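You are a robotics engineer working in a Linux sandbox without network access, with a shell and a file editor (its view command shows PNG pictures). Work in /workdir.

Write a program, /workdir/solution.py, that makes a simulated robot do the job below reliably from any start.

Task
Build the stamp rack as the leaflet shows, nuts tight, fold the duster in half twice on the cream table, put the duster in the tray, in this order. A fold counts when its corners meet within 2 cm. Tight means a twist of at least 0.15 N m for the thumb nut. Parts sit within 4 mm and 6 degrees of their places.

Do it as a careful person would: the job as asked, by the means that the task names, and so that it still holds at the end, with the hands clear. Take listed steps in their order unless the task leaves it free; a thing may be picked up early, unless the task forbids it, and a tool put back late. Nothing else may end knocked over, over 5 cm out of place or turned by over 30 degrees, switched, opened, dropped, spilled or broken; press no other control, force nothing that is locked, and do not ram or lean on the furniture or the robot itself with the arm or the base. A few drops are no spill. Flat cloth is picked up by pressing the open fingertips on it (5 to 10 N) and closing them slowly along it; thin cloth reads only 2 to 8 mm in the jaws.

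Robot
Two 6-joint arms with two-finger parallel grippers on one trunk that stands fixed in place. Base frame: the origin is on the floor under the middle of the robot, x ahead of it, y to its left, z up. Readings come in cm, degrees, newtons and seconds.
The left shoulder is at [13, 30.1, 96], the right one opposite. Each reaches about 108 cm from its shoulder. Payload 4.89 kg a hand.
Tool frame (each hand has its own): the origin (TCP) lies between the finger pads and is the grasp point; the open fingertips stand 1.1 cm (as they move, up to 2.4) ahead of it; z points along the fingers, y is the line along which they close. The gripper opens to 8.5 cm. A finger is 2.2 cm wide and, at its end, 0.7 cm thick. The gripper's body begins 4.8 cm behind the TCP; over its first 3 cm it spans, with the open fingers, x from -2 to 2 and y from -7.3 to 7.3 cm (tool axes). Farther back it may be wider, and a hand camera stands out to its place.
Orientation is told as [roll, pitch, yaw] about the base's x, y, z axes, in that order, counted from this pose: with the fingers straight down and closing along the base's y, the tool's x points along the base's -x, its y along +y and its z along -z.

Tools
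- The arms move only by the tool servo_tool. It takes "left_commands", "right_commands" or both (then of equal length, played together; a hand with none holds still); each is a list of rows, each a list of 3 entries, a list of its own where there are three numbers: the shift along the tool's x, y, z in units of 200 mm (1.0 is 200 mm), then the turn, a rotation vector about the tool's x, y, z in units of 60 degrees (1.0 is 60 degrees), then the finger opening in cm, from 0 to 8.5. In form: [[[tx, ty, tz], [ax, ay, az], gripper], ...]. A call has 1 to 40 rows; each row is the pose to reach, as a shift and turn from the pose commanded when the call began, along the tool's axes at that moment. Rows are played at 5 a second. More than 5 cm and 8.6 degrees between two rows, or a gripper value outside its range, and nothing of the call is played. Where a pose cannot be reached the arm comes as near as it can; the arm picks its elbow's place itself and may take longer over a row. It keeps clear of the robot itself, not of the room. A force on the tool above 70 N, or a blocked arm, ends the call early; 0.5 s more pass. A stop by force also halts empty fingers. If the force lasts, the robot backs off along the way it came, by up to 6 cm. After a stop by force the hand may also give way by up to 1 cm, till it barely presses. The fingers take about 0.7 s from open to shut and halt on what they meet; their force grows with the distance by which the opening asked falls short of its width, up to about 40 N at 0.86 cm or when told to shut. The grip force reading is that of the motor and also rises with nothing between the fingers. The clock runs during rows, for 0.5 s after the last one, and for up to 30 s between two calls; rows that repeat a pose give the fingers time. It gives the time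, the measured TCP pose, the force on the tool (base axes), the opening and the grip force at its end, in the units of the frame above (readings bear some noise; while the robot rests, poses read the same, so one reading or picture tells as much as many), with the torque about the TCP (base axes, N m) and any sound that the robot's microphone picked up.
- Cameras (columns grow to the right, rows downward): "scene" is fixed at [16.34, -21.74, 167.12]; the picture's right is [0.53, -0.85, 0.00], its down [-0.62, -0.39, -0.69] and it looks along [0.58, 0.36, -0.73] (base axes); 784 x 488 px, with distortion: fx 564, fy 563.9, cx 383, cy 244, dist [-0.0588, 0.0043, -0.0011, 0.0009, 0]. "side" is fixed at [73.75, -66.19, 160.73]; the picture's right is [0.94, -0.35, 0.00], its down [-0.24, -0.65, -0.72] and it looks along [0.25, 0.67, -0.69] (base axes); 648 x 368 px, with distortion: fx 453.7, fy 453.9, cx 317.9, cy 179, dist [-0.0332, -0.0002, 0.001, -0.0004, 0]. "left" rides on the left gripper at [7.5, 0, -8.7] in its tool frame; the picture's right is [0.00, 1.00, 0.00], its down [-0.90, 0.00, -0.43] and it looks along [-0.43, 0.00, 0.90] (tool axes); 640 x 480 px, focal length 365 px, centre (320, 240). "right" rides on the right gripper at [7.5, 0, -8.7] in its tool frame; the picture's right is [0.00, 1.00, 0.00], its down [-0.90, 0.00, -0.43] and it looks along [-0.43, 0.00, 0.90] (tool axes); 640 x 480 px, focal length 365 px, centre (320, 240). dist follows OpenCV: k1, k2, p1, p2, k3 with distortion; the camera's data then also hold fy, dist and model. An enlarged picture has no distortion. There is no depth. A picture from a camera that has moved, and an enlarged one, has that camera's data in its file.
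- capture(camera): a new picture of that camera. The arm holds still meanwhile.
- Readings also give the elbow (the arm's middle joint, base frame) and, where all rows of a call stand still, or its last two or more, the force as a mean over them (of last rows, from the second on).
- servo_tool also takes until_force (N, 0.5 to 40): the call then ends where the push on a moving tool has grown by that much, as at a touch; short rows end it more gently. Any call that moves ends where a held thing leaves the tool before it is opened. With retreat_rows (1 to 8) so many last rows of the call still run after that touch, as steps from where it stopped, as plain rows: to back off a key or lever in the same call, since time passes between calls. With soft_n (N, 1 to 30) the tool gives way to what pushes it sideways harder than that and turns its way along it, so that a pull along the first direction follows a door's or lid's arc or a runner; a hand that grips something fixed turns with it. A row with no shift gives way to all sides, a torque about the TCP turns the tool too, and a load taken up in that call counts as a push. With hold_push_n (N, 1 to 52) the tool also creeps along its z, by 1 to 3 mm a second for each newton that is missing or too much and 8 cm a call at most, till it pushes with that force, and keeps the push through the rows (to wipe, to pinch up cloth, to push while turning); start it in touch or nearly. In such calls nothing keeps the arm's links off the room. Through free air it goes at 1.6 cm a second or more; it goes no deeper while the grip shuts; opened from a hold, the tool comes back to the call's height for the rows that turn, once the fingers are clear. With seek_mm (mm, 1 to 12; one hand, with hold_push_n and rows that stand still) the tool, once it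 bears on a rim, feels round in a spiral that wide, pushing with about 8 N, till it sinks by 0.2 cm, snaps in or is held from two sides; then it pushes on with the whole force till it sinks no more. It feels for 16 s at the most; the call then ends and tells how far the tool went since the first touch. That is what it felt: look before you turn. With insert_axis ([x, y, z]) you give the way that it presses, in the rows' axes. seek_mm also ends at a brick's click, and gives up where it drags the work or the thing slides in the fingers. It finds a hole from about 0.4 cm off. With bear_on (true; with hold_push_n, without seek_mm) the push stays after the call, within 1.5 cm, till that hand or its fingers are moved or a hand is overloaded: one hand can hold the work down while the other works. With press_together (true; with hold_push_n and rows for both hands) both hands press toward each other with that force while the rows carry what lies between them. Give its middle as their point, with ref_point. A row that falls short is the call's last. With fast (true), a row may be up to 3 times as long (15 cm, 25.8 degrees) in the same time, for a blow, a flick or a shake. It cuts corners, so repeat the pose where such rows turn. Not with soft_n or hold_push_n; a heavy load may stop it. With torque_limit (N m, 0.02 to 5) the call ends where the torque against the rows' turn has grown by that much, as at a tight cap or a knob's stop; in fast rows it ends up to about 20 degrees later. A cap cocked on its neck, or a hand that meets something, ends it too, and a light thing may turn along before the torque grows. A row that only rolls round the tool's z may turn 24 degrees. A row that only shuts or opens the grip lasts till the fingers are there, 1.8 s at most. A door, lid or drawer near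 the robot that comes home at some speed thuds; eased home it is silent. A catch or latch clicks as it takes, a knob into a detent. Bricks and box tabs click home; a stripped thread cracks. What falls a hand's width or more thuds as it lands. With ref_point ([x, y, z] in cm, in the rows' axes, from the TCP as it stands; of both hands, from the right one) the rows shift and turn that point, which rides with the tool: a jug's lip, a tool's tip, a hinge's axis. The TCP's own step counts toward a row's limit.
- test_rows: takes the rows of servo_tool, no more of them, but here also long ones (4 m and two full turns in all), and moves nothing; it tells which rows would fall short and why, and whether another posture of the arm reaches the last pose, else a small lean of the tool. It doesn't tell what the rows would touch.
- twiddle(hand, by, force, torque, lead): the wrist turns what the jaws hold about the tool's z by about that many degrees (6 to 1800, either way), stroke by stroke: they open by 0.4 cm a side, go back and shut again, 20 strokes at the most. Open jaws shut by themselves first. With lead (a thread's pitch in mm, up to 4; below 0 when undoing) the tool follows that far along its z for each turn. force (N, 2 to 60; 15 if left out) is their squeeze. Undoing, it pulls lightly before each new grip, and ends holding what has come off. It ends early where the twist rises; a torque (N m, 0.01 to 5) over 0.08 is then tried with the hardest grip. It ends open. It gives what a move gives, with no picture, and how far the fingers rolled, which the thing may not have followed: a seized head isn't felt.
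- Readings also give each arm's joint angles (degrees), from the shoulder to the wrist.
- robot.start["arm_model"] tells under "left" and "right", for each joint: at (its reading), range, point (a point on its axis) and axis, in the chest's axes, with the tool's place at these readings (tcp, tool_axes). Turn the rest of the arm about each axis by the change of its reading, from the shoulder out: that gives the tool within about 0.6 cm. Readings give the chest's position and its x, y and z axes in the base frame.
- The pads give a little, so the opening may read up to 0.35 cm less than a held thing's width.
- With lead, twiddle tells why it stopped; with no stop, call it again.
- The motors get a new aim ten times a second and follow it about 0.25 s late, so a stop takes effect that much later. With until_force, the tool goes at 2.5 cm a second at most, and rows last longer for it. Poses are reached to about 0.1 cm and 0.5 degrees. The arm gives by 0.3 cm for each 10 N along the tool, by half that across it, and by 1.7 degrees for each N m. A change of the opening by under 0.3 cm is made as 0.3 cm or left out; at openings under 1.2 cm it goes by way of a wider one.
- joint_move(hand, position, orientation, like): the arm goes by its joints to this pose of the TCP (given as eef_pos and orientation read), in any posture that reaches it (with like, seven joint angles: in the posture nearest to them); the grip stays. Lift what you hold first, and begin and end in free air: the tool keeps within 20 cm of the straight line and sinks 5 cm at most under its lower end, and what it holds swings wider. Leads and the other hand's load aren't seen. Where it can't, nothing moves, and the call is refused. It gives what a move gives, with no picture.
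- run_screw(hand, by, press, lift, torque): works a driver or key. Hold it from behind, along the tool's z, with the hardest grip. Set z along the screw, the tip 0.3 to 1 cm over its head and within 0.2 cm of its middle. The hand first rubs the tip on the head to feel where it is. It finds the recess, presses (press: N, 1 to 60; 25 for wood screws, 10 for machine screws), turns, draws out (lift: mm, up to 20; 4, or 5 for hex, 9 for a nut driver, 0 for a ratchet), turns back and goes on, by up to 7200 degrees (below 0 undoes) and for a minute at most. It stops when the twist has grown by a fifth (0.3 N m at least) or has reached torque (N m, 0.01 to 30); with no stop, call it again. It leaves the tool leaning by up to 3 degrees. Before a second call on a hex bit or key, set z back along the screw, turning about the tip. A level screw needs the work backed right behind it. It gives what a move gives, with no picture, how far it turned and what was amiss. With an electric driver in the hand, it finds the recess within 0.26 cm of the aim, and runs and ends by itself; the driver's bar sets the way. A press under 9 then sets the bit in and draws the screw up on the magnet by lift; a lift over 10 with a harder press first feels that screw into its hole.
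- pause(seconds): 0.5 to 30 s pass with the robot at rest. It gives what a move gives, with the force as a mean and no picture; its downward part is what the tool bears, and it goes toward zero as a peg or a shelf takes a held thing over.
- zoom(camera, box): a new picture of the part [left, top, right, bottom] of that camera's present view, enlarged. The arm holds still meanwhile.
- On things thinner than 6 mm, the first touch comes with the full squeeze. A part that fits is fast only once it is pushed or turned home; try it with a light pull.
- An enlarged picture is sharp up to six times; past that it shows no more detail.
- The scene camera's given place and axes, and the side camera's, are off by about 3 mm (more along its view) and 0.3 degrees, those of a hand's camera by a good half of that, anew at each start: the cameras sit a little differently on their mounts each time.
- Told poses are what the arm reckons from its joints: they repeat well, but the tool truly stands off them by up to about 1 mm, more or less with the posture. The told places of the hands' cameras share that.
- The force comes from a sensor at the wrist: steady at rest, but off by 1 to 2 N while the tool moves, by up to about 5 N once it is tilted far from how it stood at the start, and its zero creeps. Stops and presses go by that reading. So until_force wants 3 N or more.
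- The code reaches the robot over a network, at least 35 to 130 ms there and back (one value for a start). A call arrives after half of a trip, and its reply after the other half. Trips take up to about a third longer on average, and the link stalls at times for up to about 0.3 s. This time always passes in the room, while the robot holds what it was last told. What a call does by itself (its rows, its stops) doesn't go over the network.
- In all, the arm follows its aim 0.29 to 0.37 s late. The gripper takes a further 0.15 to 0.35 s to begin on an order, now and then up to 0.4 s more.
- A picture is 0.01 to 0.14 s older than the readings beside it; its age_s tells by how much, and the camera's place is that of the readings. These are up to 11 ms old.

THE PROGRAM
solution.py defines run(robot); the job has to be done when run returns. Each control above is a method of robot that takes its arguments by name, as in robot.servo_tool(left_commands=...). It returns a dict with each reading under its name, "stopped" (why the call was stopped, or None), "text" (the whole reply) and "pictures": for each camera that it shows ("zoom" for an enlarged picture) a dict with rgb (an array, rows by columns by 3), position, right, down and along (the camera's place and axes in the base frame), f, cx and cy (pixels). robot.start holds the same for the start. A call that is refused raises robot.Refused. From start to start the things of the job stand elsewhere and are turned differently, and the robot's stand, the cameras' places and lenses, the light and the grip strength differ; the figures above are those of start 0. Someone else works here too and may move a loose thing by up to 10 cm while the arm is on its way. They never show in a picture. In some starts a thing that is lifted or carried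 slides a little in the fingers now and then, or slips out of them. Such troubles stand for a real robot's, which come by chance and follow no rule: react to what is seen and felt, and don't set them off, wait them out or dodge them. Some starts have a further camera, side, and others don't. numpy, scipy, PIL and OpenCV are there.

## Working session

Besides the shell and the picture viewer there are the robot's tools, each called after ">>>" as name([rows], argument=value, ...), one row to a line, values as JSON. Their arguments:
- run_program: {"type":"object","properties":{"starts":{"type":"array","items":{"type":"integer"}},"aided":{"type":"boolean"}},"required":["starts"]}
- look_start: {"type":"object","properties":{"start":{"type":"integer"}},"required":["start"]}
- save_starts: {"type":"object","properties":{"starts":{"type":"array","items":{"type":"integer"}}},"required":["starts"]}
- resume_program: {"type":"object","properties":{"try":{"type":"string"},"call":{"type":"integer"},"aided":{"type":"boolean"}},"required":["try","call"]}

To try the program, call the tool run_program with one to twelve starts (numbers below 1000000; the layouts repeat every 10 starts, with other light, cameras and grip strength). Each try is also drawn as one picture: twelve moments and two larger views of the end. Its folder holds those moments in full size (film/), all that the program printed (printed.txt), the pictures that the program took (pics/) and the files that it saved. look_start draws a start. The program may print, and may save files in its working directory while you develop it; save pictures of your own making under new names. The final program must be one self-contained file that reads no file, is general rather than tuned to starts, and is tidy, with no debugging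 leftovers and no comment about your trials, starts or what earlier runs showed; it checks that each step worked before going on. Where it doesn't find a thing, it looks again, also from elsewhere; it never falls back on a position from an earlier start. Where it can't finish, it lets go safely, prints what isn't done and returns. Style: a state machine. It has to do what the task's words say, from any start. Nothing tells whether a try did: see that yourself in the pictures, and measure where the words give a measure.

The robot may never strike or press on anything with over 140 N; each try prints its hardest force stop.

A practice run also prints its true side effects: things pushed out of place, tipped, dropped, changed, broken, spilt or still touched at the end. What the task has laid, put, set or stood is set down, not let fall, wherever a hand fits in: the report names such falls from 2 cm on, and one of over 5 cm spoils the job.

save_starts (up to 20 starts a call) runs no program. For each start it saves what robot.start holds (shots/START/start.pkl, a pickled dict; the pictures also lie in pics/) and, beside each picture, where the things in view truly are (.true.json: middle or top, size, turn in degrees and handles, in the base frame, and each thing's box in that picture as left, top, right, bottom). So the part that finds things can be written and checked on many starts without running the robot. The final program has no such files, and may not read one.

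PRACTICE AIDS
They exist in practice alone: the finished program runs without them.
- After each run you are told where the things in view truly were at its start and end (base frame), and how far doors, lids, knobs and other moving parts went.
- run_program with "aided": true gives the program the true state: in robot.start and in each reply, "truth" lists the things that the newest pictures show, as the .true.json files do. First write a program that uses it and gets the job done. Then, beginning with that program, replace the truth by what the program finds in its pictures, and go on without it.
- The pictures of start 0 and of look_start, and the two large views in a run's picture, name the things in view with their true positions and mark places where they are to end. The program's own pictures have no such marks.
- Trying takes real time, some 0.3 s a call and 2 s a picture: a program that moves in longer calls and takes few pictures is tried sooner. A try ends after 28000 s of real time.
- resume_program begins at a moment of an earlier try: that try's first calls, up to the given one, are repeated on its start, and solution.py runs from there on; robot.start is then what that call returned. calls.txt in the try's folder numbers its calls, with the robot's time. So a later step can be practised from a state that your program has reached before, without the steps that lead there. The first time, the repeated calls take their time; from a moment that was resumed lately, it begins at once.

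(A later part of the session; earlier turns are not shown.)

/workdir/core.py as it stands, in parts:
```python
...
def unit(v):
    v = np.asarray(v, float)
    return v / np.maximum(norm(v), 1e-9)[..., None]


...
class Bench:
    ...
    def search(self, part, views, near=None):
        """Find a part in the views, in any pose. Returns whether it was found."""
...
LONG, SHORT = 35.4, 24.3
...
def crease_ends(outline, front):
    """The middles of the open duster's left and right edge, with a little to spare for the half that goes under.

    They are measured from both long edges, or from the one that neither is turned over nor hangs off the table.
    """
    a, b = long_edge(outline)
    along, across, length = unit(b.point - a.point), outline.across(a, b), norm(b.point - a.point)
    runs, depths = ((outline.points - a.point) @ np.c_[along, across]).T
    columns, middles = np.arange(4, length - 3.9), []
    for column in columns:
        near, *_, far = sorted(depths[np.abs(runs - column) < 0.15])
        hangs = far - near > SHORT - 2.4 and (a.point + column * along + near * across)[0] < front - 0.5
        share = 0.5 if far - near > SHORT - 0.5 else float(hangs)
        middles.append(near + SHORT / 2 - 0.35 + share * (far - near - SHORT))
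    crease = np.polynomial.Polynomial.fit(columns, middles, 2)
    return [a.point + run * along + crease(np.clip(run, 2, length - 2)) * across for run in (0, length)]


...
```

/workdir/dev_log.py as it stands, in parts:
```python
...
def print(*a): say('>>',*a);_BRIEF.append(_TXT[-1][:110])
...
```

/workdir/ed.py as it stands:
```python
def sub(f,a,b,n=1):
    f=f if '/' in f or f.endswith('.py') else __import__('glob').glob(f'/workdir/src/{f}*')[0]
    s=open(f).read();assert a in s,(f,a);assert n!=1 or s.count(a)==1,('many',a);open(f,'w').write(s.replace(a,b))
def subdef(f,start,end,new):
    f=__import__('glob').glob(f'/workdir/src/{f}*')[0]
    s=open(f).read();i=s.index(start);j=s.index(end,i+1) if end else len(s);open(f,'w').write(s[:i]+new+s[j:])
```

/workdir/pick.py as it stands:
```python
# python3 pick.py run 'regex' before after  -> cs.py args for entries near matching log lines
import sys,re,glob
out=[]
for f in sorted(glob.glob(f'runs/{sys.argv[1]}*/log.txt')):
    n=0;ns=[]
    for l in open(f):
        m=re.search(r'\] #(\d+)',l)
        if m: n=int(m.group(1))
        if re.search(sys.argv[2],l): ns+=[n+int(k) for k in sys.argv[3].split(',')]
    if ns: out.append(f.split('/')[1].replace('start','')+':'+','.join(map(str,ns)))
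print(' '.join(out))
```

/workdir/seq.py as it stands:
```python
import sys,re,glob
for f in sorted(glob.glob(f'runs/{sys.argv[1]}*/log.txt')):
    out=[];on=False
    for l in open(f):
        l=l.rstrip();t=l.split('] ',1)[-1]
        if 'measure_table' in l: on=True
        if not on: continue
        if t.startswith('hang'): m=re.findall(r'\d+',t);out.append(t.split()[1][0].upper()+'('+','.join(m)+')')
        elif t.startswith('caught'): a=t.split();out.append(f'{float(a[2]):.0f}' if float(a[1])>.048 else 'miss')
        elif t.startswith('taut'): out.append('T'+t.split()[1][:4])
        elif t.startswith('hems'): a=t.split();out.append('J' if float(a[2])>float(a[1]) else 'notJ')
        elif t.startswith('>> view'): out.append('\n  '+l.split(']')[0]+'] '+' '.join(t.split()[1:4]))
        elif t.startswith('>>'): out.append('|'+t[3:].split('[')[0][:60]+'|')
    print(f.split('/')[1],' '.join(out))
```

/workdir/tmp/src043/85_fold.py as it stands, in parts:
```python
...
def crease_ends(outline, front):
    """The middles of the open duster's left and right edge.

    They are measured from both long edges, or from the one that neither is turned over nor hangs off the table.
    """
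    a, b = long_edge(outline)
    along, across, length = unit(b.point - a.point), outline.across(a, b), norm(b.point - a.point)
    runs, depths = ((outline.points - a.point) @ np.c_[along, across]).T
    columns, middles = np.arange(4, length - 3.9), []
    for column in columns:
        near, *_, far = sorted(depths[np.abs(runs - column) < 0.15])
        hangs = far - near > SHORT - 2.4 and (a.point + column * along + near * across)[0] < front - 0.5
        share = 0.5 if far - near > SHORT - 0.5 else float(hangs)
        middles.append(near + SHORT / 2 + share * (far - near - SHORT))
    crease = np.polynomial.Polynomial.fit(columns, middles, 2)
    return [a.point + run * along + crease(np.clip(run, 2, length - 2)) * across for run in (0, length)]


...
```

```bash
cd /workdir && export PYTHONPATH=$PYTHONPATH:/workdir && python3 seq.py 047 | cut -c1-400
```

```text
047_start160 
  [344 582s] view 0 270 L(3,20,30,36) 35 R(1,15,32,37) 37 T42.0 J T34.8 
  [403 714s] view 24 847 |smoothed 24 848 35.7x25.0 | T32.1 |strip 410 35.8x12.9 | |packet 221 17.8x13.5 | |fold_twice: the folded duster is out of shape (17.8 by 13.5 | 
  [453 819s] view 0 227 L(18,19,20,20) 20 R(1,2,31,32) 31 T35.2 L(1,2,26,27) 26 R(0,14,30,36) 35 T41.7 J T33.3 
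  [541 1017s] view 22 684 T32.5 |strip 424 36.2x12.4 | |packet 216 17.8x12.8 | |tray 212 17.8x12.7 | |The job is done.| |END real 1832 pics 165|
047_start161 
  [428 712s] view 0 235 |lift_duster: the duster is not in the fingers| 
  [439 737s] view 0 234 L(3,14,15,22) 20 R(2,16,31,36) 36 T41.9 J T34.0 
  [494 863s] view 22 681 T32.1 |strip 425 36.1x12.6 | |packet 215 17.7x12.8 | |tray 212 17.6x12.8 | |The job is done.| |END real 1360 pics 162|
047_start162 
  [399 645s] view 0 241 L(4,17,18,24) 24 R(1,19,31,37) miss R(1,17,31,38) 37 T41.9 J T33.7 
  [470 790s] view 24 844 |smoothed 24 843 35.5x24.8 | T31.9 |strip 421 37.0x12.2 | |fold_once: the folded duster is out of shape (37.0 by 12.2 c| 
  [505 872s] view 0 156 L(4,7,24,28) 28 R(1,14,28,36) miss R(1,14,29,36) 35 T41.9 notJ L(3,18,30,37) 36 R(1,22,29,39) 39 |catch_corner: the duster is not in the fingers| 
  [598 1057s] view 0 181 L(2,3,4,21) 20 R(3,19,22,31) 31 L(1,20,29,38) 37 T42.0 J T33.4 
  [670 1206s] view 24 834 |smoothed 24 838 35.2x24.8 | T32.2 |strip 416 36.2x12.4 | |packet 226 17.6x13.6 | |fold_twice: the folded duster is out of shape (17.6 by 13.6 | 
  [722 1314s] view 0 224 L(16,17,20,20) 20 R(1,21,30,38) 38 T41.9 J T34.2 
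  [781 1441s] view 24 835 |smoothed 24 836 35.3x24.4 | T31.8 |strip 410 36.3x12.3 | |packet 225 18.2x12.9 | |tray 202 18.1x13.0 | |stow: the folded duster is out of shape (18.1 by 13.0 cm)| 
  [846 1571s] view 0 200 |inspect_duster: the hand cannot get at any tip of the duster| 
  [851 1580s] view 0 199 L(2,2,2,20) 20 R(3,17,20,29) 28 L(1,20,28,38) 37 T41.9 J T33.7 
  [925 1733s] view 24 836 |smoothed 24 836 35.3x24.6 | T32.0 |strip 419 36.4x12.5 | |packet 234 17.6x13.9 | |fold_twice: the folded duster is out of shape (17.6 by 13.9 | 
  [975 1834s] view 0 224 L(14,16,16,18) 20 R(4,12,33,36) miss R(4,12,33,36) miss R(4,13,33,36) miss R(4,12,33,36) 34 T36.9 |catch_corner: the duster does not hang by a corner| 
  [1055 1979s] view 0 203 L(9,9,32,32) 32 R(4,14,33,38) 38 |LIMIT| |END real 3601 pics 298|
047_start163 
  [430 703s] view 0 284 L(4,14,19,20) miss L(4,14,19,20) 19 R(5,14,34,39) 38 T42.0 J T34.9 
  [501 847s] view 24 848 |smooth: the hand stopped on its way (stopped in row 3 (left | 
  [515 875s] view 24 847 |smoothed 24 849 35.5x24.7 | T32.2 |strip 420 36.0x12.4 | |packet 223 17.9x13.2 | |tray 215 17.6x12.7 | |The job is done.| |END real 1409 pics 177|
047_start164 
  [508 837s] view 0 267 L(5,15,18,25) 24 R(3,18,28,37) 37 T41.9 notJ L(3,18,30,37) 36 R(1,15,32,39) 38 T41.9 J T35.0 
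  [607 1057s] view 24 854 |smoothed 24 856 35.7x24.8 | T32.8 |strip 408 35.8x12.3 | |packet 232 18.2x13.7 | |fold_twice: the folded duster is out of shape (18.2 by 13.7 | 
  [655 1164s] view 0 226 L(1,1,34,35) 36 R(2,7,26,29) 29 L(0,15,31,37) 36 T41.9 T34.1 
  [723 1315s] view 22 711 T32.7 |strip 420 36.8x12.5 | |packet 207 17.8x12.4 | |tray 202 18.1x12.0 | |stow: the folded duster is out of shape (18.1 by 12.0 cm)| 
  [780 1437s] view 0 194 |inspect_duster: the hand cannot get at any tip of the duster| 
  [789 1450s] view 0 195 |inspect_duster: the hand cannot get at any tip of the duster| 
  [796 1461s] view 0 195 |inspect_duster: the hand cannot get at any tip of the duster| 
  [801 1470s] view 0 194 |inspect_duster: the hand cannot get at any tip of the duster| 
  [808 1482s] view 0 195 |inspect_duster: the hand cannot get at any tip of the duster| 
  [813 1491s] view 0 195 |inspect_duster: the hand cannot get at any tip of the duster| 
  [820 1502s] view 0 195 |inspect_duster: the hand cannot get at any tip of the duster| 
  [825 1512s] view 0 194 |inspect_duster: the hand cannot get at any tip of the duster| 
  [832 1523s] view 0 195 |inspect_duster: the hand cannot get at any tip of the duster| 
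  [837 1532s] view 0 194 |inspect_duster: the hand cannot get at any tip of the duster| 
  [844 1544s] view 0 195 |inspect_duster: the hand cannot get at any tip of the duster| 
  [853 1556s] view 0 195 |inspect_duster: the hand cannot get at any tip of the duster| 
  [860 1567s] view 0 195 |inspect_duster: the hand cannot get at any tip of the duster| 
  [865 1577s] view 0 195 |inspect_duster: the hand cannot get at any tip of the duster| 
  [872 1588s] view 0 195 |inspect_duster: the hand cannot get at any tip of the duster| 
  [877 1597s] view 0 195 |inspect_duster: the hand cannot get at any tip of the duster| 
  [884 1608s] view 0 195 |inspect_duster: the hand cannot get at any tip of the duster| 
  [889 1618s] view 0 195 |inspect_duster: the hand cannot get at any tip of the duster| 
  [896 1629s] view 0 195 |inspect_duster: the hand cannot get at any tip of the duster| 
  [901 1638s] view 0 195 |inspect_duster: the hand cannot get at any tip of the duster| 
  [908 1650s] view 0 195 |inspect_duster: the hand cannot get at any tip of the duster| 
  [913 1659s] view 0 195 |inspect_duster: the hand cannot get at any tip of the duster| 
  [920 1670s] view 0 195 |inspect_duster: the hand cannot get at any tip of the duster| 
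  [929 1683s] view 0 195 |inspect_duster: the hand cannot get at any tip of the duster| 
  [936 1694s] view 0 194 |inspect_duster: the hand cannot get at any tip of the duster| 
  [945 1707s] view 0 194 |inspect_duster: the hand cannot get at any tip of the duster| 
  [952 1718s] view 0 195 |inspect_duster: the hand cannot get at any tip of the duster| 
  [961 1731s] view 0 195 |inspect_duster: the hand cannot get at any tip of the duster| |Not done: fold the duster twice, put the duster in the tray.| |END real 2301 pics 307|
047_start165 
  [436 727s] view 0 269 L(3,16,28,32) 29 R(6,8,31,32) 31 L(2,5,25,27) 29 R(6,9,33,33) 32 T36.9 L(2,5,30,31) 31 |catch_corner: the duster does not hang by a corner| 
  [523 915s] view 0 182 L(6,14,16,16) 16 R(6,16,30,36) 36 T42.0 notJ L(3,21,32,40) 39 R(2,20,29,38) 38 T42.0 J T34.0 
  [620 1132s] view 23 741 T32.2 |strip 425 35.9x12.5 | |packet 217 17.9x12.8 | |tray 215 17.8x12.7 | |The job is done.| |END real 1948 pics 188|
047_start166 
  [575 946s] view 0 264 L(7,18,19,24) 23 R(2,17,32,39) miss R(2,17,32,39) 38 T41.9 J T33.3 
  [646 1104s] view 24 845 |smoothed 24 845 35.4x24.6 | T32.1 |strip 401 35.8x12.6 | |fold_once: the folded duster is out of shape (35.8 by 12.6 c| 
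  [681 1191s] view 0 199 |lift_duster: the duster is not in the fingers| 
  [692 1217s] view 0 201 L(8,10,20,22) 24 R(4,11,31,34) 34 T41.9 notJ L(4,19,29,36) 35 R(2,16,32,36) 36 T41.9 J T34.3 
  [791 1446s] view 22 708 T32.1 |strip 420 36.2x12.5 | |packet 215 17.8x13.0 | |tray 211 17.6x12.8 | |The job is done.| |END real 2179 pics 231|
047_start167 
  [454 737s] view 0 260 L(3,15,28,34) 34 R(2,18,30,38) 38 T41.9 J T35.0 
  [514 868s] view 24 837 |smoothed 24 837 35.5x24.6 | T32.0 |strip 416 36.8x12.5 | |packet 219 17.9x13.2 | |tray 217 17.9x12.8 | |The job is done.| |END real 1322 pics 148|
047_start168 
  [415 687s] view 0 259 L(3,14,22,29) 27 R(1,16,31,39) 38 T42.0 J T34.9 
  [474 814s] view 24 842 |smoothed 24 843 35.5x25.0 | T32.2 |strip 421 36.0x12.5 | |packet 221 18.1x13.0 | |tray 214 17.5x12.7 | |The job is done.| |END real 1315 pics 157|
047_start169 
  [500 805s] view 0 265 L(7,11,25,27) 27 R(3,17,27,36) 35 T41.9 notJ L(3,18,30,37) 36 R(1,20,30,39) 39 T42.0 J T34.2 
  [599 1023s] view 23 750 T32.3 |strip 424 36.0x12.6 | |packet 216 17.8x12.8 | |tray 211 17.6x12.7 | |The job is done.| |END real 1562 pics 201|
047_start170 
  [344 600s] view 0 267 L(4,17,20,28) 28 R(1,17,29,38) 37 T41.9 J T34.9 
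  [403 728s] view 24 840 |smoothed 24 842 35.4x24.8 | T32.3 |strip 399 35.9x12.6 | |fold_once: the folded duster is out of shape (35.9 by 12.6 c| 
  [438 823s] view 0 153 L(9,19,21,22) 24 R(6,10,30,33) 33 T40.9 L(3,17,30,37) 36 R(1,23,29,39) 39 T41.9 J T34.9 
  [538 1046s] view 24 843 |smoothed 24 844 35.3x24.8 | T32.1 |strip 407 36.5x12.3 | |fold_twice: not all of the duster's corners are in the finge| 
  [585 1165s] view 0 136 |lift_duster: the duster is not in the fingers| 
  [596 1189s] view 0 140 |lift_duster: the duster is not in the fingers| 
  [608 1214s] view 0 139 L(4,16,35,40) 37 R(2,20,27,35) 35 T41.9 notJ L(4,18,29,36) 36 R(1,16,31,37) 37 T41.8 J T34.6 
  [709 1444s] view 24 825 |smoothed 24 830 35.5x24.7 | T32.3 |strip 414 36.4x12.5 | |packet 216 17.8x12.8 | |tray 211 17.6x12.7 | |The job is done.| |END real 2668 pics 211|
047_start171 
  [429 700s] view 0 235 |lift_duster: the duster is not in the fingers| 
  [440 725s] view 0 232 L(4,15,19,21) 20 |catch_corner: the duster is not in the fingers| 
  [472 790s] view 0 186 |lift_duster: the hand stopped on its way (out of reach)| 
  [484 814s] view 0 186 |lift_duster: the duster's corner is no longer where it was| 
  [497 836s] view 0 186 |lift_duster: the hand stopped on its way (out of reach)| 
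  [508 858s] view 0 185 L(13,13,14,21) 21 R(2,20,30,38) miss R(1,20,30,38) 37 T42.0 notJ L(3,18,30,36) 35 R(3,20,28,38) 37 T42.0 J T34.3 
  [621 1092s] view 23 728 T33.4 |strip 415 36.3x12.3 | |fold_twice: the hand stopped on its way (out of reach)| 
  [663 1178s] view 0 226 L(12,19,27,31) 28 R(3,13,31,37) 37 T42.0 L(3,19,32,38) 37 R(1,16,31,37) 36 T42.0 J T34.3 
  [763 1393s] view 24 826 |smoothed 24 836 35.6x24.7 | T32.6 |strip 427 37.0x13.1 | |fold_once: the folded duster is out of shape (37.0 by 13.1 c| 
  [798 1478s] view 0 218 L(1,21,31,40) 39 R(1,17,28,36) 36 T42.0 J T34.2 
  [855 1599s] view 24 855 |smoothed 24 856 35.6x25.0 | T32.2 |strip 409 36.0x12.1 | |fold_twice: the hand stopped on its way (out of reach)| |set_duster_down: the hand stopped on its way (out of reach)| |set_duster_down: the hand stopped on its way (out of reach)| |set_duster_down: the hand stopped on its way (out of reach)| |set_duster_down: the hand stopped on its way (out of reach)| |set_duster
```

```bash
cd /workdir && export PYTHONPATH=$PYTHONPATH:/workdir && python3 cs.py -5 $(python3 pick.py 047 '>> strip' 0); python3 pick.py 047 '>> strip' 0
```

```text
047_160:98,127 047_161:108 047_162:110,156,184,222 047_163:121 047_164:136,161 047_165:135 047_166:131,162 047_167:106 047_168:110 047_169:128 047_170:98,129,169 047_171:143,178,199
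```

View /workdir/tmp/a.png

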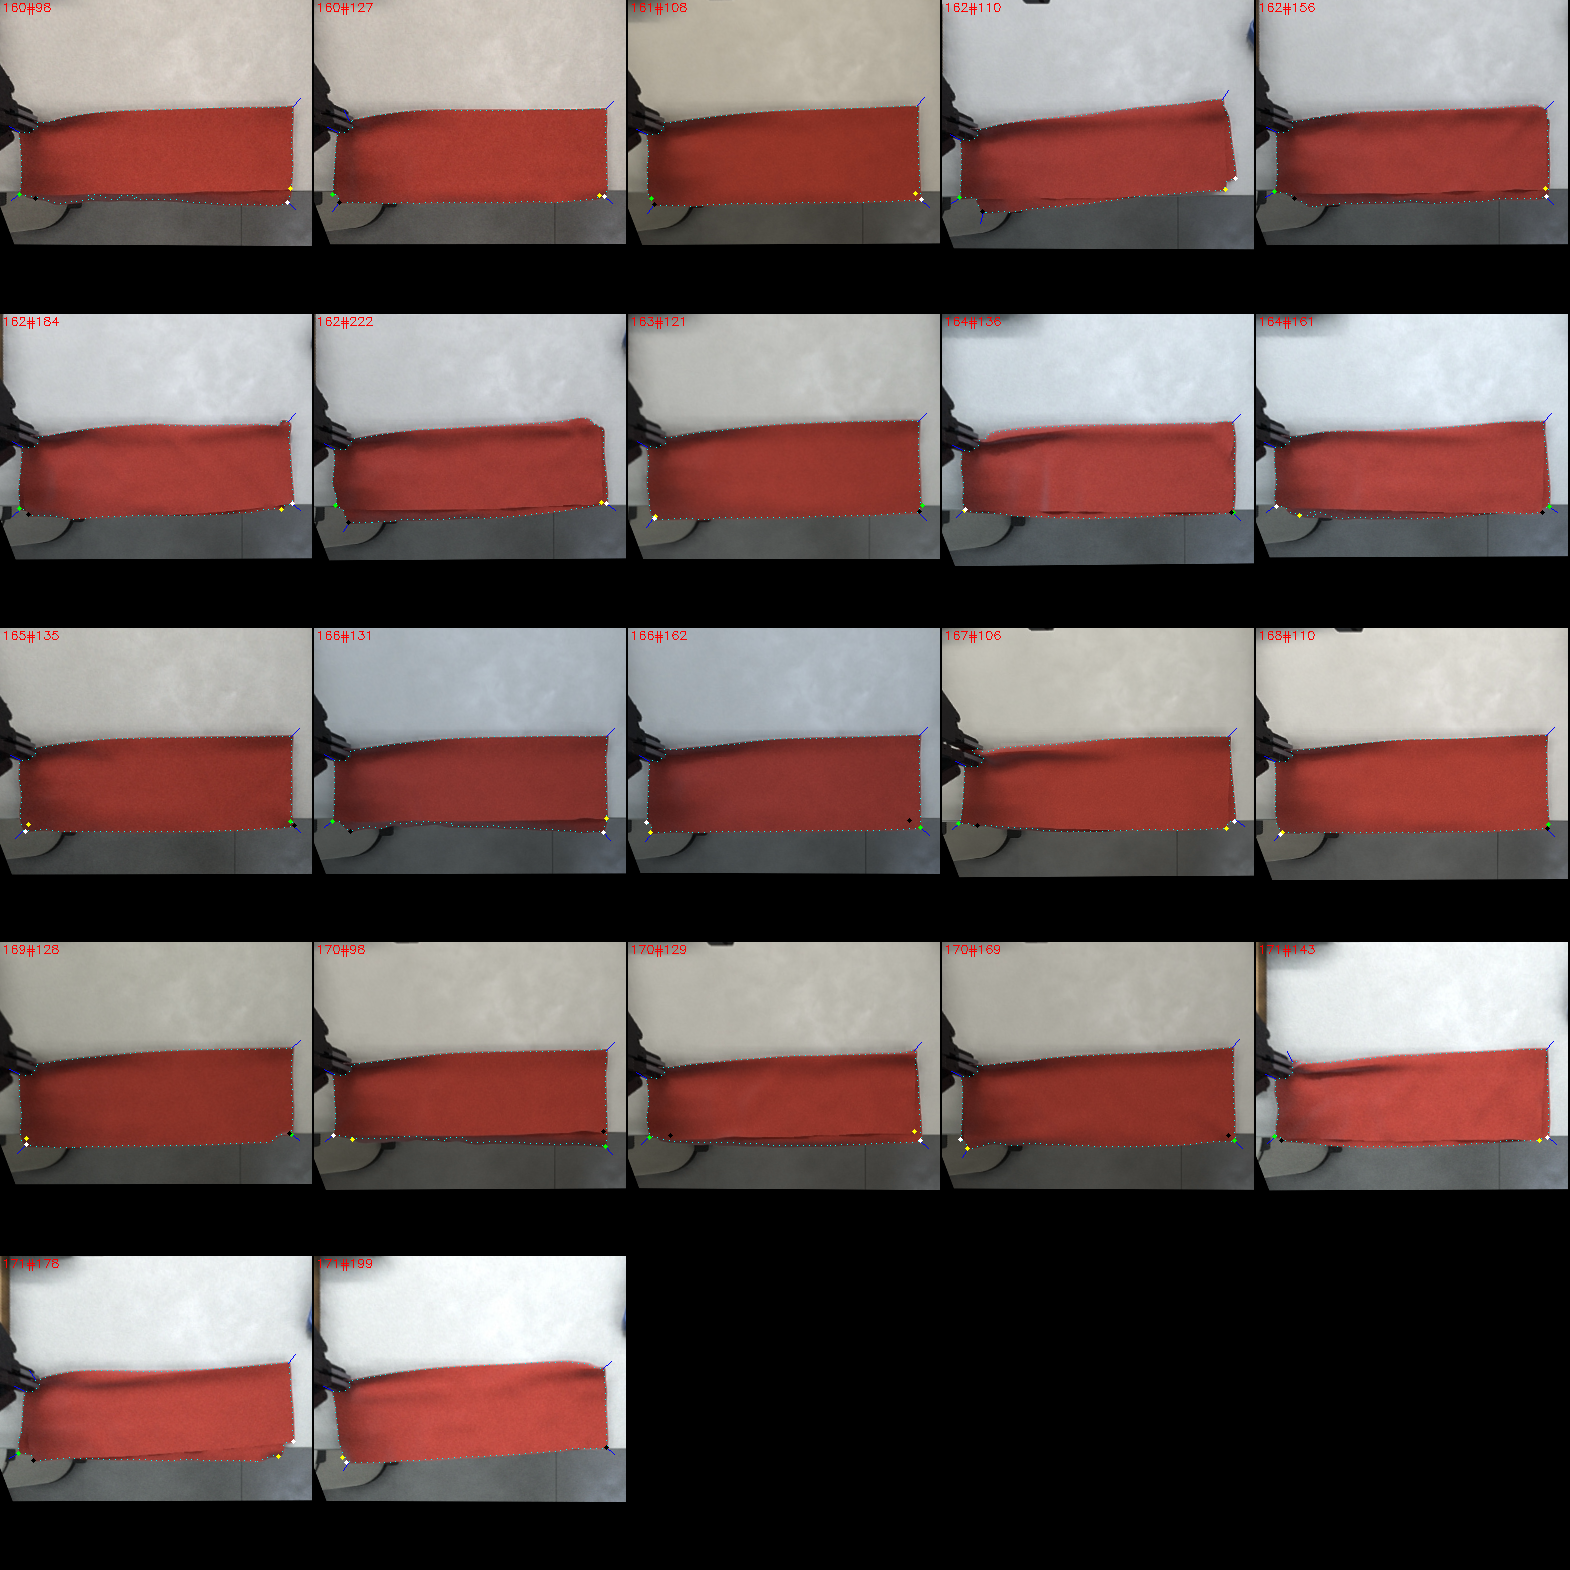

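```bash
cd /workdir && export PYTHONPATH=$PYTHONPATH:/workdir && cat > tmp/off.py <<'E'
from dev import *
import re
rows=[]
for f in sorted(sum([glob.glob(f'runs/{r}_*/log.txt') for r in sys.argv[1:]],[])):
    for l in open(f):
        m=re.search(r'#(\d+) .*\((\[\[.*\]\]),',l)
        if m: tr=np.array(eval(m.group(2)));n=int(m.group(1))
        m=re.search(r'>> (view|smoothed) (\d+) (\d+)',l)
        if m:
            o=np.argsort(tr[:,0]);nl,nr=sorted(o[:2],key=lambda i:-tr[i,1]);fl,fr=sorted(o[2:],key=lambda i:-tr[i,1]);v=m.group(1)[0]+m.group(3);t0=tr
        m=re.search(r'pinched left (\S+) \[.*?\] \[(.*?)\] \d+ right (\S+) \[.*?\] \[(.*?)\]',l)
        if m: P=[np.array(m.group(k).split(),float) for k in(2,4)];op=m.group(1),m.group(3)
        m=re.search(r'taut (\S+) (\S+)',l)
        if m: T=m.group(1)
        m=re.search(r'>> strip (\d+) (\S+)',l)
        if m:
            r=[]
            for p,a,b in((P[0],nl,fl),(P[1],nr,fr)):
                u=unit((t0[b]-t0[a])[:2]);d=(p-t0[a])[:2]
                r+=[d@u-12.2,abs(u[0]*d[1]-u[1]*d[0]),*(tr[b]-tr[a])]
            rows.append((f[14:17],v,m.group(1),m.group(2),T,op,r))
for s,v,a,sz,T,op,r in sorted(rows,key=lambda e:e[-1][0]+e[-1][5]):
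    if v[0]=='s' and abs(r[0]+r[5])<3: print(s,v,a,sz,T,*op,'L %5.2f in %.1f d(%4.1f %4.1f %4.1f)  R %5.2f in %.1f d(%4.1f %4.1f %4.1f)'%tuple(r))
E
python3 tmp/off.py 039 040 041 042 043 047
```

```text
170 s844 407 36.5x12.3 32.11 0.37 0.71 L -0.62 in 1.4 d( 0.4 -0.7 -3.2)  R -0.55 in 1.7 d(-1.2 -0.8 -0.2)
162 s836 410 36.3x12.3 31.86 0.48 0.67 L -0.89 in 2.0 d( 0.8  1.1  0.2)  R -0.20 in 1.3 d(-0.7  1.4 -0.1)
158 s817 423 36.0x12.6 32.21 0.42 0.23 L -0.60 in 1.9 d( 1.1  0.9  0.3)  R -0.45 in 1.5 d( 0.5  0.7 -0.9)
162 s836 419 36.4x12.5 32.01 0.22 0.3 L -0.72 in 2.0 d(-2.2 -0.6 -1.7)  R -0.32 in 1.6 d(-0.2 -0.7 -0.3)
162 s838 416 36.2x12.4 32.28 0.37 0.96 L -0.64 in 2.2 d(-0.9 -0.7 -3.0)  R -0.36 in 1.7 d(-1.0 -0.2 -1.2)
166 s845 401 35.8x12.6 32.18 0.48 0.48 L -0.48 in 2.1 d(-1.3  0.0 -3.3)  R -0.45 in 1.7 d(-1.8  0.1 -1.6)
162 s843 421 37.0x12.2 31.97 0.41 0.7 L -0.44 in 2.2 d(-1.9 -2.0 -1.7)  R -0.49 in 1.8 d( 1.5 -1.4 -0.2)
170 s842 399 35.9x12.6 32.32 0.32 0.23 L -0.46 in 2.3 d(-0.4 -0.1 -3.8)  R -0.45 in 1.9 d(-1.9 -0.5 -1.9)
160 s848 410 35.8x12.9 32.14 0.2 0.24 L -0.20 in 2.1 d(-0.5  0.2 -3.4)  R -0.56 in 1.5 d(-1.9  0.2 -1.9)
142 s853 423 36.0x12.5 32.27 0.51 0.51 L  0.06 in 1.8 d( 1.0  0.1 -0.2)  R -0.74 in 1.6 d( 0.2 -1.1 -2.0)
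144 s843 423 36.2x12.6 32.23 0.24 0.21 L  0.04 in 2.3 d( 0.5  0.0 -0.1)  R -0.67 in 1.3 d(-0.1 -1.0 -1.8)
171 s836 427 37.0x13.1 32.69 0.27 0.24 L -0.21 in 2.4 d( 1.0  1.8  0.3)  R -0.34 in 1.5 d(-2.0  1.8 -1.3)
167 s837 416 36.8x12.5 32.08 0.88 0.24 L -0.35 in 2.0 d(-0.2 -0.9 -2.3)  R -0.19 in 2.1 d( 1.0 -1.2 -0.4)
170 s830 414 36.4x12.5 32.39 0.23 0.48 L -0.11 in 2.0 d( 1.1  0.9  0.2)  R -0.34 in 1.6 d( 0.6  0.6 -0.9)
146 s855 419 35.7x12.2 32.82 0.24 0.64 L -0.11 in 1.9 d( 0.7  0.5 -0.3)  R -0.17 in 1.7 d(-0.3 -0.2 -0.2)
163 s849 420 36.0x12.4 32.26 0.45 0.45 L -0.25 in 2.2 d( 0.3 -0.1  0.0)  R -0.01 in 1.7 d( 0.8 -0.4 -0.1)
164 s856 408 35.8x12.3 32.80 0.32 0.32 L -0.27 in 1.7 d(-0.1  0.2 -0.2)  R  0.03 in 1.9 d( 0.0 -0.3 -0.3)
171 s856 409 36.0x12.1 32.26 0.35 0.32 L -0.05 in 1.6 d( 0.7  0.4  0.2)  R -0.19 in 1.9 d( 0.1 -0.2 -0.8)
137 s847 425 36.1x12.5 32.47 0.25 0.25 L  0.04 in 2.0 d( 0.8  0.2 -0.7)  R -0.23 in 2.0 d( 0.7 -0.2 -0.1)
168 s843 421 36.0x12.5 32.28 0.27 0.31 L -0.07 in 2.2 d( 0.2 -0.1 -0.1)  R -0.07 in 2.0 d( 0.6 -0.2 -0.1)
136 s836 423 36.2x12.5 33.27 0.48 0.32 L  0.01 in 1.8 d( 0.7  0.1  0.1)  R -0.13 in 1.7 d( 0.6 -0.6 -0.1)
120 s850 418 37.1x12.5 31.90 0.28 0.68 L -0.36 in 1.7 d( 0.5 -1.6 -1.5)  R  0.25 in 2.0 d( 1.1 -2.6  2.1)
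121 s847 422 38.1x13.4 32.74 0.72 0.87 L -0.48 in 1.7 d(-2.0 -3.1 -3.2)  R  0.45 in 1.2 d( 3.7 -3.1  1.1)
154 s826 427 36.2x12.6 32.26 0.36 0.33 L  0.04 in 2.1 d( 0.8  0.1 -0.5)  R -0.06 in 1.9 d( 0.7 -0.1 -0.6)
116 s836 422 35.8x12.5 32.33 0.25 0.25 L  0.15 in 2.2 d( 0.4  0.2 -0.6)  R -0.17 in 2.3 d( 0.3  0.0 -0.5)
112 s838 420 35.8x12.5 32.37 0.24 0.24 L -0.05 in 2.1 d( 0.6  0.0 -0.5)  R  0.05 in 1.9 d( 0.3 -0.2 -0.3)
128 s845 423 36.1x12.5 32.67 0.27 0.24 L -0.03 in 2.1 d( 0.3 -0.1  0.1)  R  0.05 in 1.9 d( 0.3  0.0 -0.1)
143 s855 426 36.2x12.5 33.04 0.45 0.45 L -0.00 in 2.3 d( 0.5 -0.1  0.1)  R  0.03 in 1.7 d( 0.8 -0.4 -0.3)
131 s845 423 36.0x12.5 32.43 0.24 0.24 L  0.16 in 1.8 d( 0.7  0.0 -0.1)  R -0.12 in 1.7 d( 1.3  0.0 -0.5)
159 s845 423 36.0x12.5 32.22 0.25 0.25 L -0.06 in 2.3 d( 0.6 -0.1 -0.1)  R  0.11 in 2.0 d( 0.5 -0.7 -1.3)
113 s854 422 35.9x12.5 32.70 0.25 0.25 L  0.07 in 2.0 d( 0.5  0.0  0.1)  R  0.06 in 2.0 d( 0.7 -0.3 -0.3)
134 s843 424 35.9x12.5 32.56 0.36 0.32 L  0.13 in 1.9 d( 0.7  0.0 -0.1)  R  0.02 in 1.6 d( 1.2 -0.1 -0.2)
149 s852 424 36.0x12.5 32.35 0.44 0.44 L  0.07 in 2.1 d( 0.7  0.1  0.0)  R  0.09 in 2.1 d( 0.4 -0.2 -0.6)
133 s810 417 35.8x12.4 32.54 0.23 0.29 L -0.02 in 3.4 d( 0.4  0.9  0.6)  R  0.21 in 1.2 d( 0.2  0.7 -0.6)
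120 s854 421 36.0x12.5 32.70 0.28 0.28 L -0.00 in 1.7 d(-0.1  1.0  0.0)  R  0.20 in 1.2 d( 0.2 -0.2 -0.1)
114 s844 427 36.2x12.5 32.88 0.23 0.28 L  0.02 in 2.0 d( 0.7  0.8  0.0)  R  0.18 in 1.4 d( 0.2  0.7 -0.4)
157 s853 426 36.1x12.6 32.21 0.24 0.24 L  0.29 in 2.0 d( 1.3  0.5 -0.7)  R -0.07 in 1.7 d( 0.6 -0.1 -0.2)
118 s812 427 37.5x12.6 32.81 1.15 0.29 L  0.10 in 1.4 d( 1.6  0.5  0.5)  R  0.19 in 1.8 d( 0.5  0.5 -0.2)
117 s838 383 35.8x11.7 32.81 0.24 0.84 L -0.37 in 2.3 d(-0.5  0.3 -1.2)  R  0.67 in 1.4 d(-1.3 -1.3 -0.2)
122 s839 422 36.0x12.4 32.63 0.28 0.24 L  0.18 in 1.9 d( 0.5  0.4 -0.4)  R  0.14 in 1.3 d( 0.5 -0.1 -0.8)
115 s852 420 36.0x12.4 33.53 0.28 0.24 L  0.11 in 2.1 d(-0.2  0.0 -0.2)  R  0.32 in 1.4 d( 0.6  0.0 -0.1)
119 s851 419 35.9x12.4 32.84 0.29 0.29 L  0.19 in 2.2 d( 0.9  0.1 -0.8)  R  0.28 in 1.9 d( 0.9 -0.3 -0.1)
141 s855 421 36.2x12.5 32.41 0.24 0.24 L  0.22 in 2.0 d( 0.7  0.2  0.1)  R  0.31 in 1.6 d( 0.8 -0.2 -0.1)
148 s834 426 36.1x12.6 32.75 0.32 0.36 L  0.19 in 0.6 d( 1.1 -0.2 -0.8)  R  0.47 in 2.2 d( 1.1 -0.4 -0.6)
125 s852 423 36.3x13.2 33.11 0.25 0.28 L  0.23 in 1.0 d( 0.7 -0.4 -0.2)  R  0.54 in 0.9 d( 2.0 -1.8  1.7)
124 s818 418 36.1x12.6 32.33 0.28 0.25 L  0.10 in 2.3 d( 2.5  0.6  0.2)  R  0.71 in 1.0 d( 1.0  0.2  0.1)
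127 s801 402 36.2x12.7 32.48 0.27 0.32 L  0.80 in 1.6 d( 4.3 -1.0  0.8)  R  0.96 in 1.9 d( 4.6 -1.4  2.8)
124 s807 419 37.7x12.3 33.11 0.28 0.25 L  0.35 in 2.0 d( 0.0 -2.7  0.0)  R  1.45 in 1.4 d( 4.5 -2.7  4.4)
```

```bash
cd /workdir && export PYTHONPATH=$PYTHONPATH:/workdir && python3 - <<'E'
from ed import *
sub('85','near + SHORT / 2 - 0.35 + share','near + SHORT / 2 + share')
sub('85',", with a little to spare for the half that goes under.",".")
E
sed "s/v\[0\]=='s'/v[0]=='v'/" tmp/off.py > tmp/off2.py; python3 tmp/off2.py 041 042 043 047; grep -A28 '>> strip 415' runs/047_start171/log.txt | cut -c1-210 | head -12; echo; grep -A16 '>> strip 409' runs/047_start171/log.txt | cut -c1-250; grep ' tray ' runs/047_start171/log.txt | cut -c1-80 | head -3; grep -B6 '>> smooth: the' runs/047_start163/log.txt | cut -c1-200
```

```text
169 v750 424 36.0x12.6 32.39 0.56 0.48 L -0.20 in 1.9 d( 0.8  0.0  0.1)  R -1.08 in 1.1 d( 0.0 -0.6 -2.1)
132 v695 421 36.4x12.6 33.12 0.53 0.25 L -0.63 in 0.8 d(10.4 -1.1  5.0)  R -0.48 in 1.6 d( 0.9  2.3 -0.4)
160 v684 424 36.2x12.4 32.54 0.24 0.24 L -0.44 in 2.7 d( 1.1  0.8  0.1)  R -0.53 in 0.9 d( 0.2  0.6 -0.4)
165 v741 425 35.9x12.5 32.28 0.36 0.48 L -0.37 in 1.9 d( 1.0 -0.1 -0.5)  R -0.50 in 1.2 d( 0.6  0.4 -0.6)
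150 v757 423 38.9x13.3 33.52 0.28 0.41 L -1.88 in 2.2 d(-2.0 -3.7 -2.5)  R  1.06 in 2.0 d( 5.4 -4.1  3.7)
166 v708 420 36.2x12.5 32.19 0.52 0.44 L -0.46 in 2.5 d( 1.3  0.6  0.0)  R -0.20 in 1.0 d( 0.9  1.4 -0.5)
171 v728 415 36.3x12.3 33.42 0.27 0.27 L -0.39 in 2.2 d(-0.5 -0.9 -0.1)  R -0.16 in 1.5 d( 0.4 -1.2 -0.4)
153 v744 423 36.0x12.5 32.57 0.24 0.49 L -0.33 in 1.4 d( 0.0 -0.2 -0.1)  R -0.15 in 1.0 d( 1.6 -0.6  0.0)
140 v754 425 36.2x12.6 32.32 0.44 0.32 L  0.08 in 1.8 d( 0.9  0.3 -0.9)  R -0.55 in 0.9 d( 0.0 -0.4 -2.1)
164 v711 420 36.8x12.5 32.71 0.27 0.41 L -0.44 in 1.8 d(-1.2 -1.3 -2.8)  R -0.03 in 1.6 d( 0.7 -1.0 -0.6)
161 v681 425 36.1x12.6 32.10 0.38 0.35 L -0.33 in 2.4 d( 0.7  0.4  0.1)  R  0.04 in 1.1 d( 0.8  0.7 -0.7)
152 v718 423 36.0x12.5 32.51 0.4 0.23 L -0.15 in 1.8 d( 0.3  0.6 -0.2)  R  0.36 in 0.9 d( 0.5  0.7 -0.7)
156 v735 416 35.5x12.5 32.05 0.25 0.25 L  0.20 in 1.5 d( 2.6  0.1  0.6)  R  0.11 in 0.7 d( 0.5  0.4 -1.4)
156 v688 425 36.2x12.6 32.25 0.25 0.25 L  0.09 in 2.0 d( 0.8  0.3 -0.9)  R  0.36 in 1.0 d( 0.9 -0.1 -0.2)
155 v750 418 36.0x12.5 32.23 0.23 0.23 L  0.32 in 2.3 d( 0.5  0.1  0.0)  R  0.18 in 1.1 d( 0.8  0.3 -0.6)
147 v742 425 36.2x12.5 32.13 0.24 0.24 L  0.16 in 2.3 d( 0.9  0.1 -1.1)  R  0.38 in 1.2 d( 0.9 -0.2 -0.2)
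135 v746 422 36.1x12.5 32.15 0.38 0.49 L  0.32 in 1.4 d( 0.8  0.0  0.2)  R  0.30 in 0.8 d( 0.8  0.1 -0.3)
150 v786 416 37.4x13.2 32.99 0.28 0.36 L -0.17 in 1.8 d( 0.3 -2.4 -0.7)  R  2.14 in 1.4 d( 5.1 -2.7  3.8)
[638 1133s] >> strip 415 36.3x12.3 [ 1.   1.3 34.1 35.  35.3 36.2]
[638 1133s] ends [-0.66 -0.9 ] [36.12]
[638 1133s] == fold_twice
[640 1140s] carry left 0.27 [-0.3 -0.5  0. ] 
[641 1140s] #144 - ([[63.3, 41.7, 74.2], [62.8, 6.7, 74.5], [63.2, 5.5, 74.1], [62.8, 40.8, 74.1]], 0.5)
[643 1143s] clamped 10 0.27 [ 3.6 -0.6  4.3]
[644 1143s] #145 - ([[62.9, 41.4, 74.6], [62.9, 6.8, 74.5], [63.3, 5.5, 74.1], [62.7, 40.6, 74.8]], 0.5)
[646 1151s] carry left 0.27 [-1.   1.5  0.6] right 0.24 [-0.3 -1.   1. ] 
[647 1152s] carry left 0.27 [-0.8  1.3  1. ] right 0.24 [-0.4 -0.9  1.1] 
[648 1152s] #146 - ([[63.4, 6.3, 76.0], [62.7, 5.4, 74.4], [63.0, 4.4, 74.1], [63.1, 6.6, 76.2]], 0.27)
[650 1156s] carry left 0.27 [-0.6  1.3  1.2] 
[652 1159s] carry 

[882 1661s] >> strip 409 36.0x12.1 [ 0.8  0.8 34.8 35.  35.1 35.3]
[882 1661s] ends [-0.04 -1.97] [35.47]
[882 1661s] == fold_twice
[884 1668s] carry left 0.24 [ 0.1  0.2 -0.1] 
[885 1668s] #200 - ([[63.6, 4.8, 74.1], [62.3, 40.1, 73.7], [61.6, 39.7, 73.5], [63.5, 5.0, 74.9]], 0.48)
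[887 1671s] clamped 5 0.24 [ 5.4 -0.9  6.3]
[888 1671s] #201 - ([[63.6, 4.8, 74.1], [62.3, 40.0, 75.4], [61.6, 39.8, 76.1], [63.6, 5.1, 74.9]], 0.49)
[890 1679s] carry left 0.24 [-2.   2.   0.5] right 0.24 [ 1.3 -1.2  0.7] 
[891 1681s] carry left 0.24 [-2.2  2.3  0.9] right 0.24 [ 1.9 -1.6  0.9] 
[892 1681s] #202 - ([[63.4, 4.3, 74.1], [64.5, 5.2, 76.7], [63.7, 6.0, 77.2], [63.4, 4.5, 75.0]], 0.26)
[894 1684s] carry left 0.24 [-0.6  1.8  0.6] 
[896 1687s] carry 
[897 1689s] !! right hand out of reach, approached as far as the arm can: row 2 (row 2: the arm would meet the other arm; short by 0.8 cm and 0.0 degrees)
[899 1691s] !! right hand out of reach, approached as far as the arm can: row 1 (row 1: the arm would meet the other arm; short by 0.6 cm and 0.0 degrees)
[899 1691s] >> fold_twice: the hand stopped on its way (out of reach)
[899 1691s] == set_duster_down
[900 1692s] !! left hand out of reach, approached as far as the arm can: row 1 (row 1: the arm would meet the other arm; short by 3.0 cm and 0.0 degrees)
[427 696s] tray [ 81.87 -15.39  76.  ] 6.00 1.00
[438 722s] tray [ 81.87 -15.39  76.  ] 6.00 1.00
[466 784s] tray [ 81.91 -15.74  76.  ] 6.00 0.63
[501 847s] >> view 24 848 35.5x24.7 [24.4 24.4 35.  35.7 42.9 43.1]
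[501 847s] == smooth
[503 854s] carry 
[504 857s] pressed left [ 0.6 -1.4  8.9] [85.8  32.03 76.35] right [ 1.5 -0.8  9. ] [87.05  2.68 76.34]
[505 858s] !! stopped in row 3 (left hand): the held thing left the tool; the commanded pose is now the measured one
[507 861s] carry 
[507 861s] >> smooth: the hand stopped on its way (stopped in row 3 (left hand): the held thing left the tool; the commanded pose is now the measured one)
```

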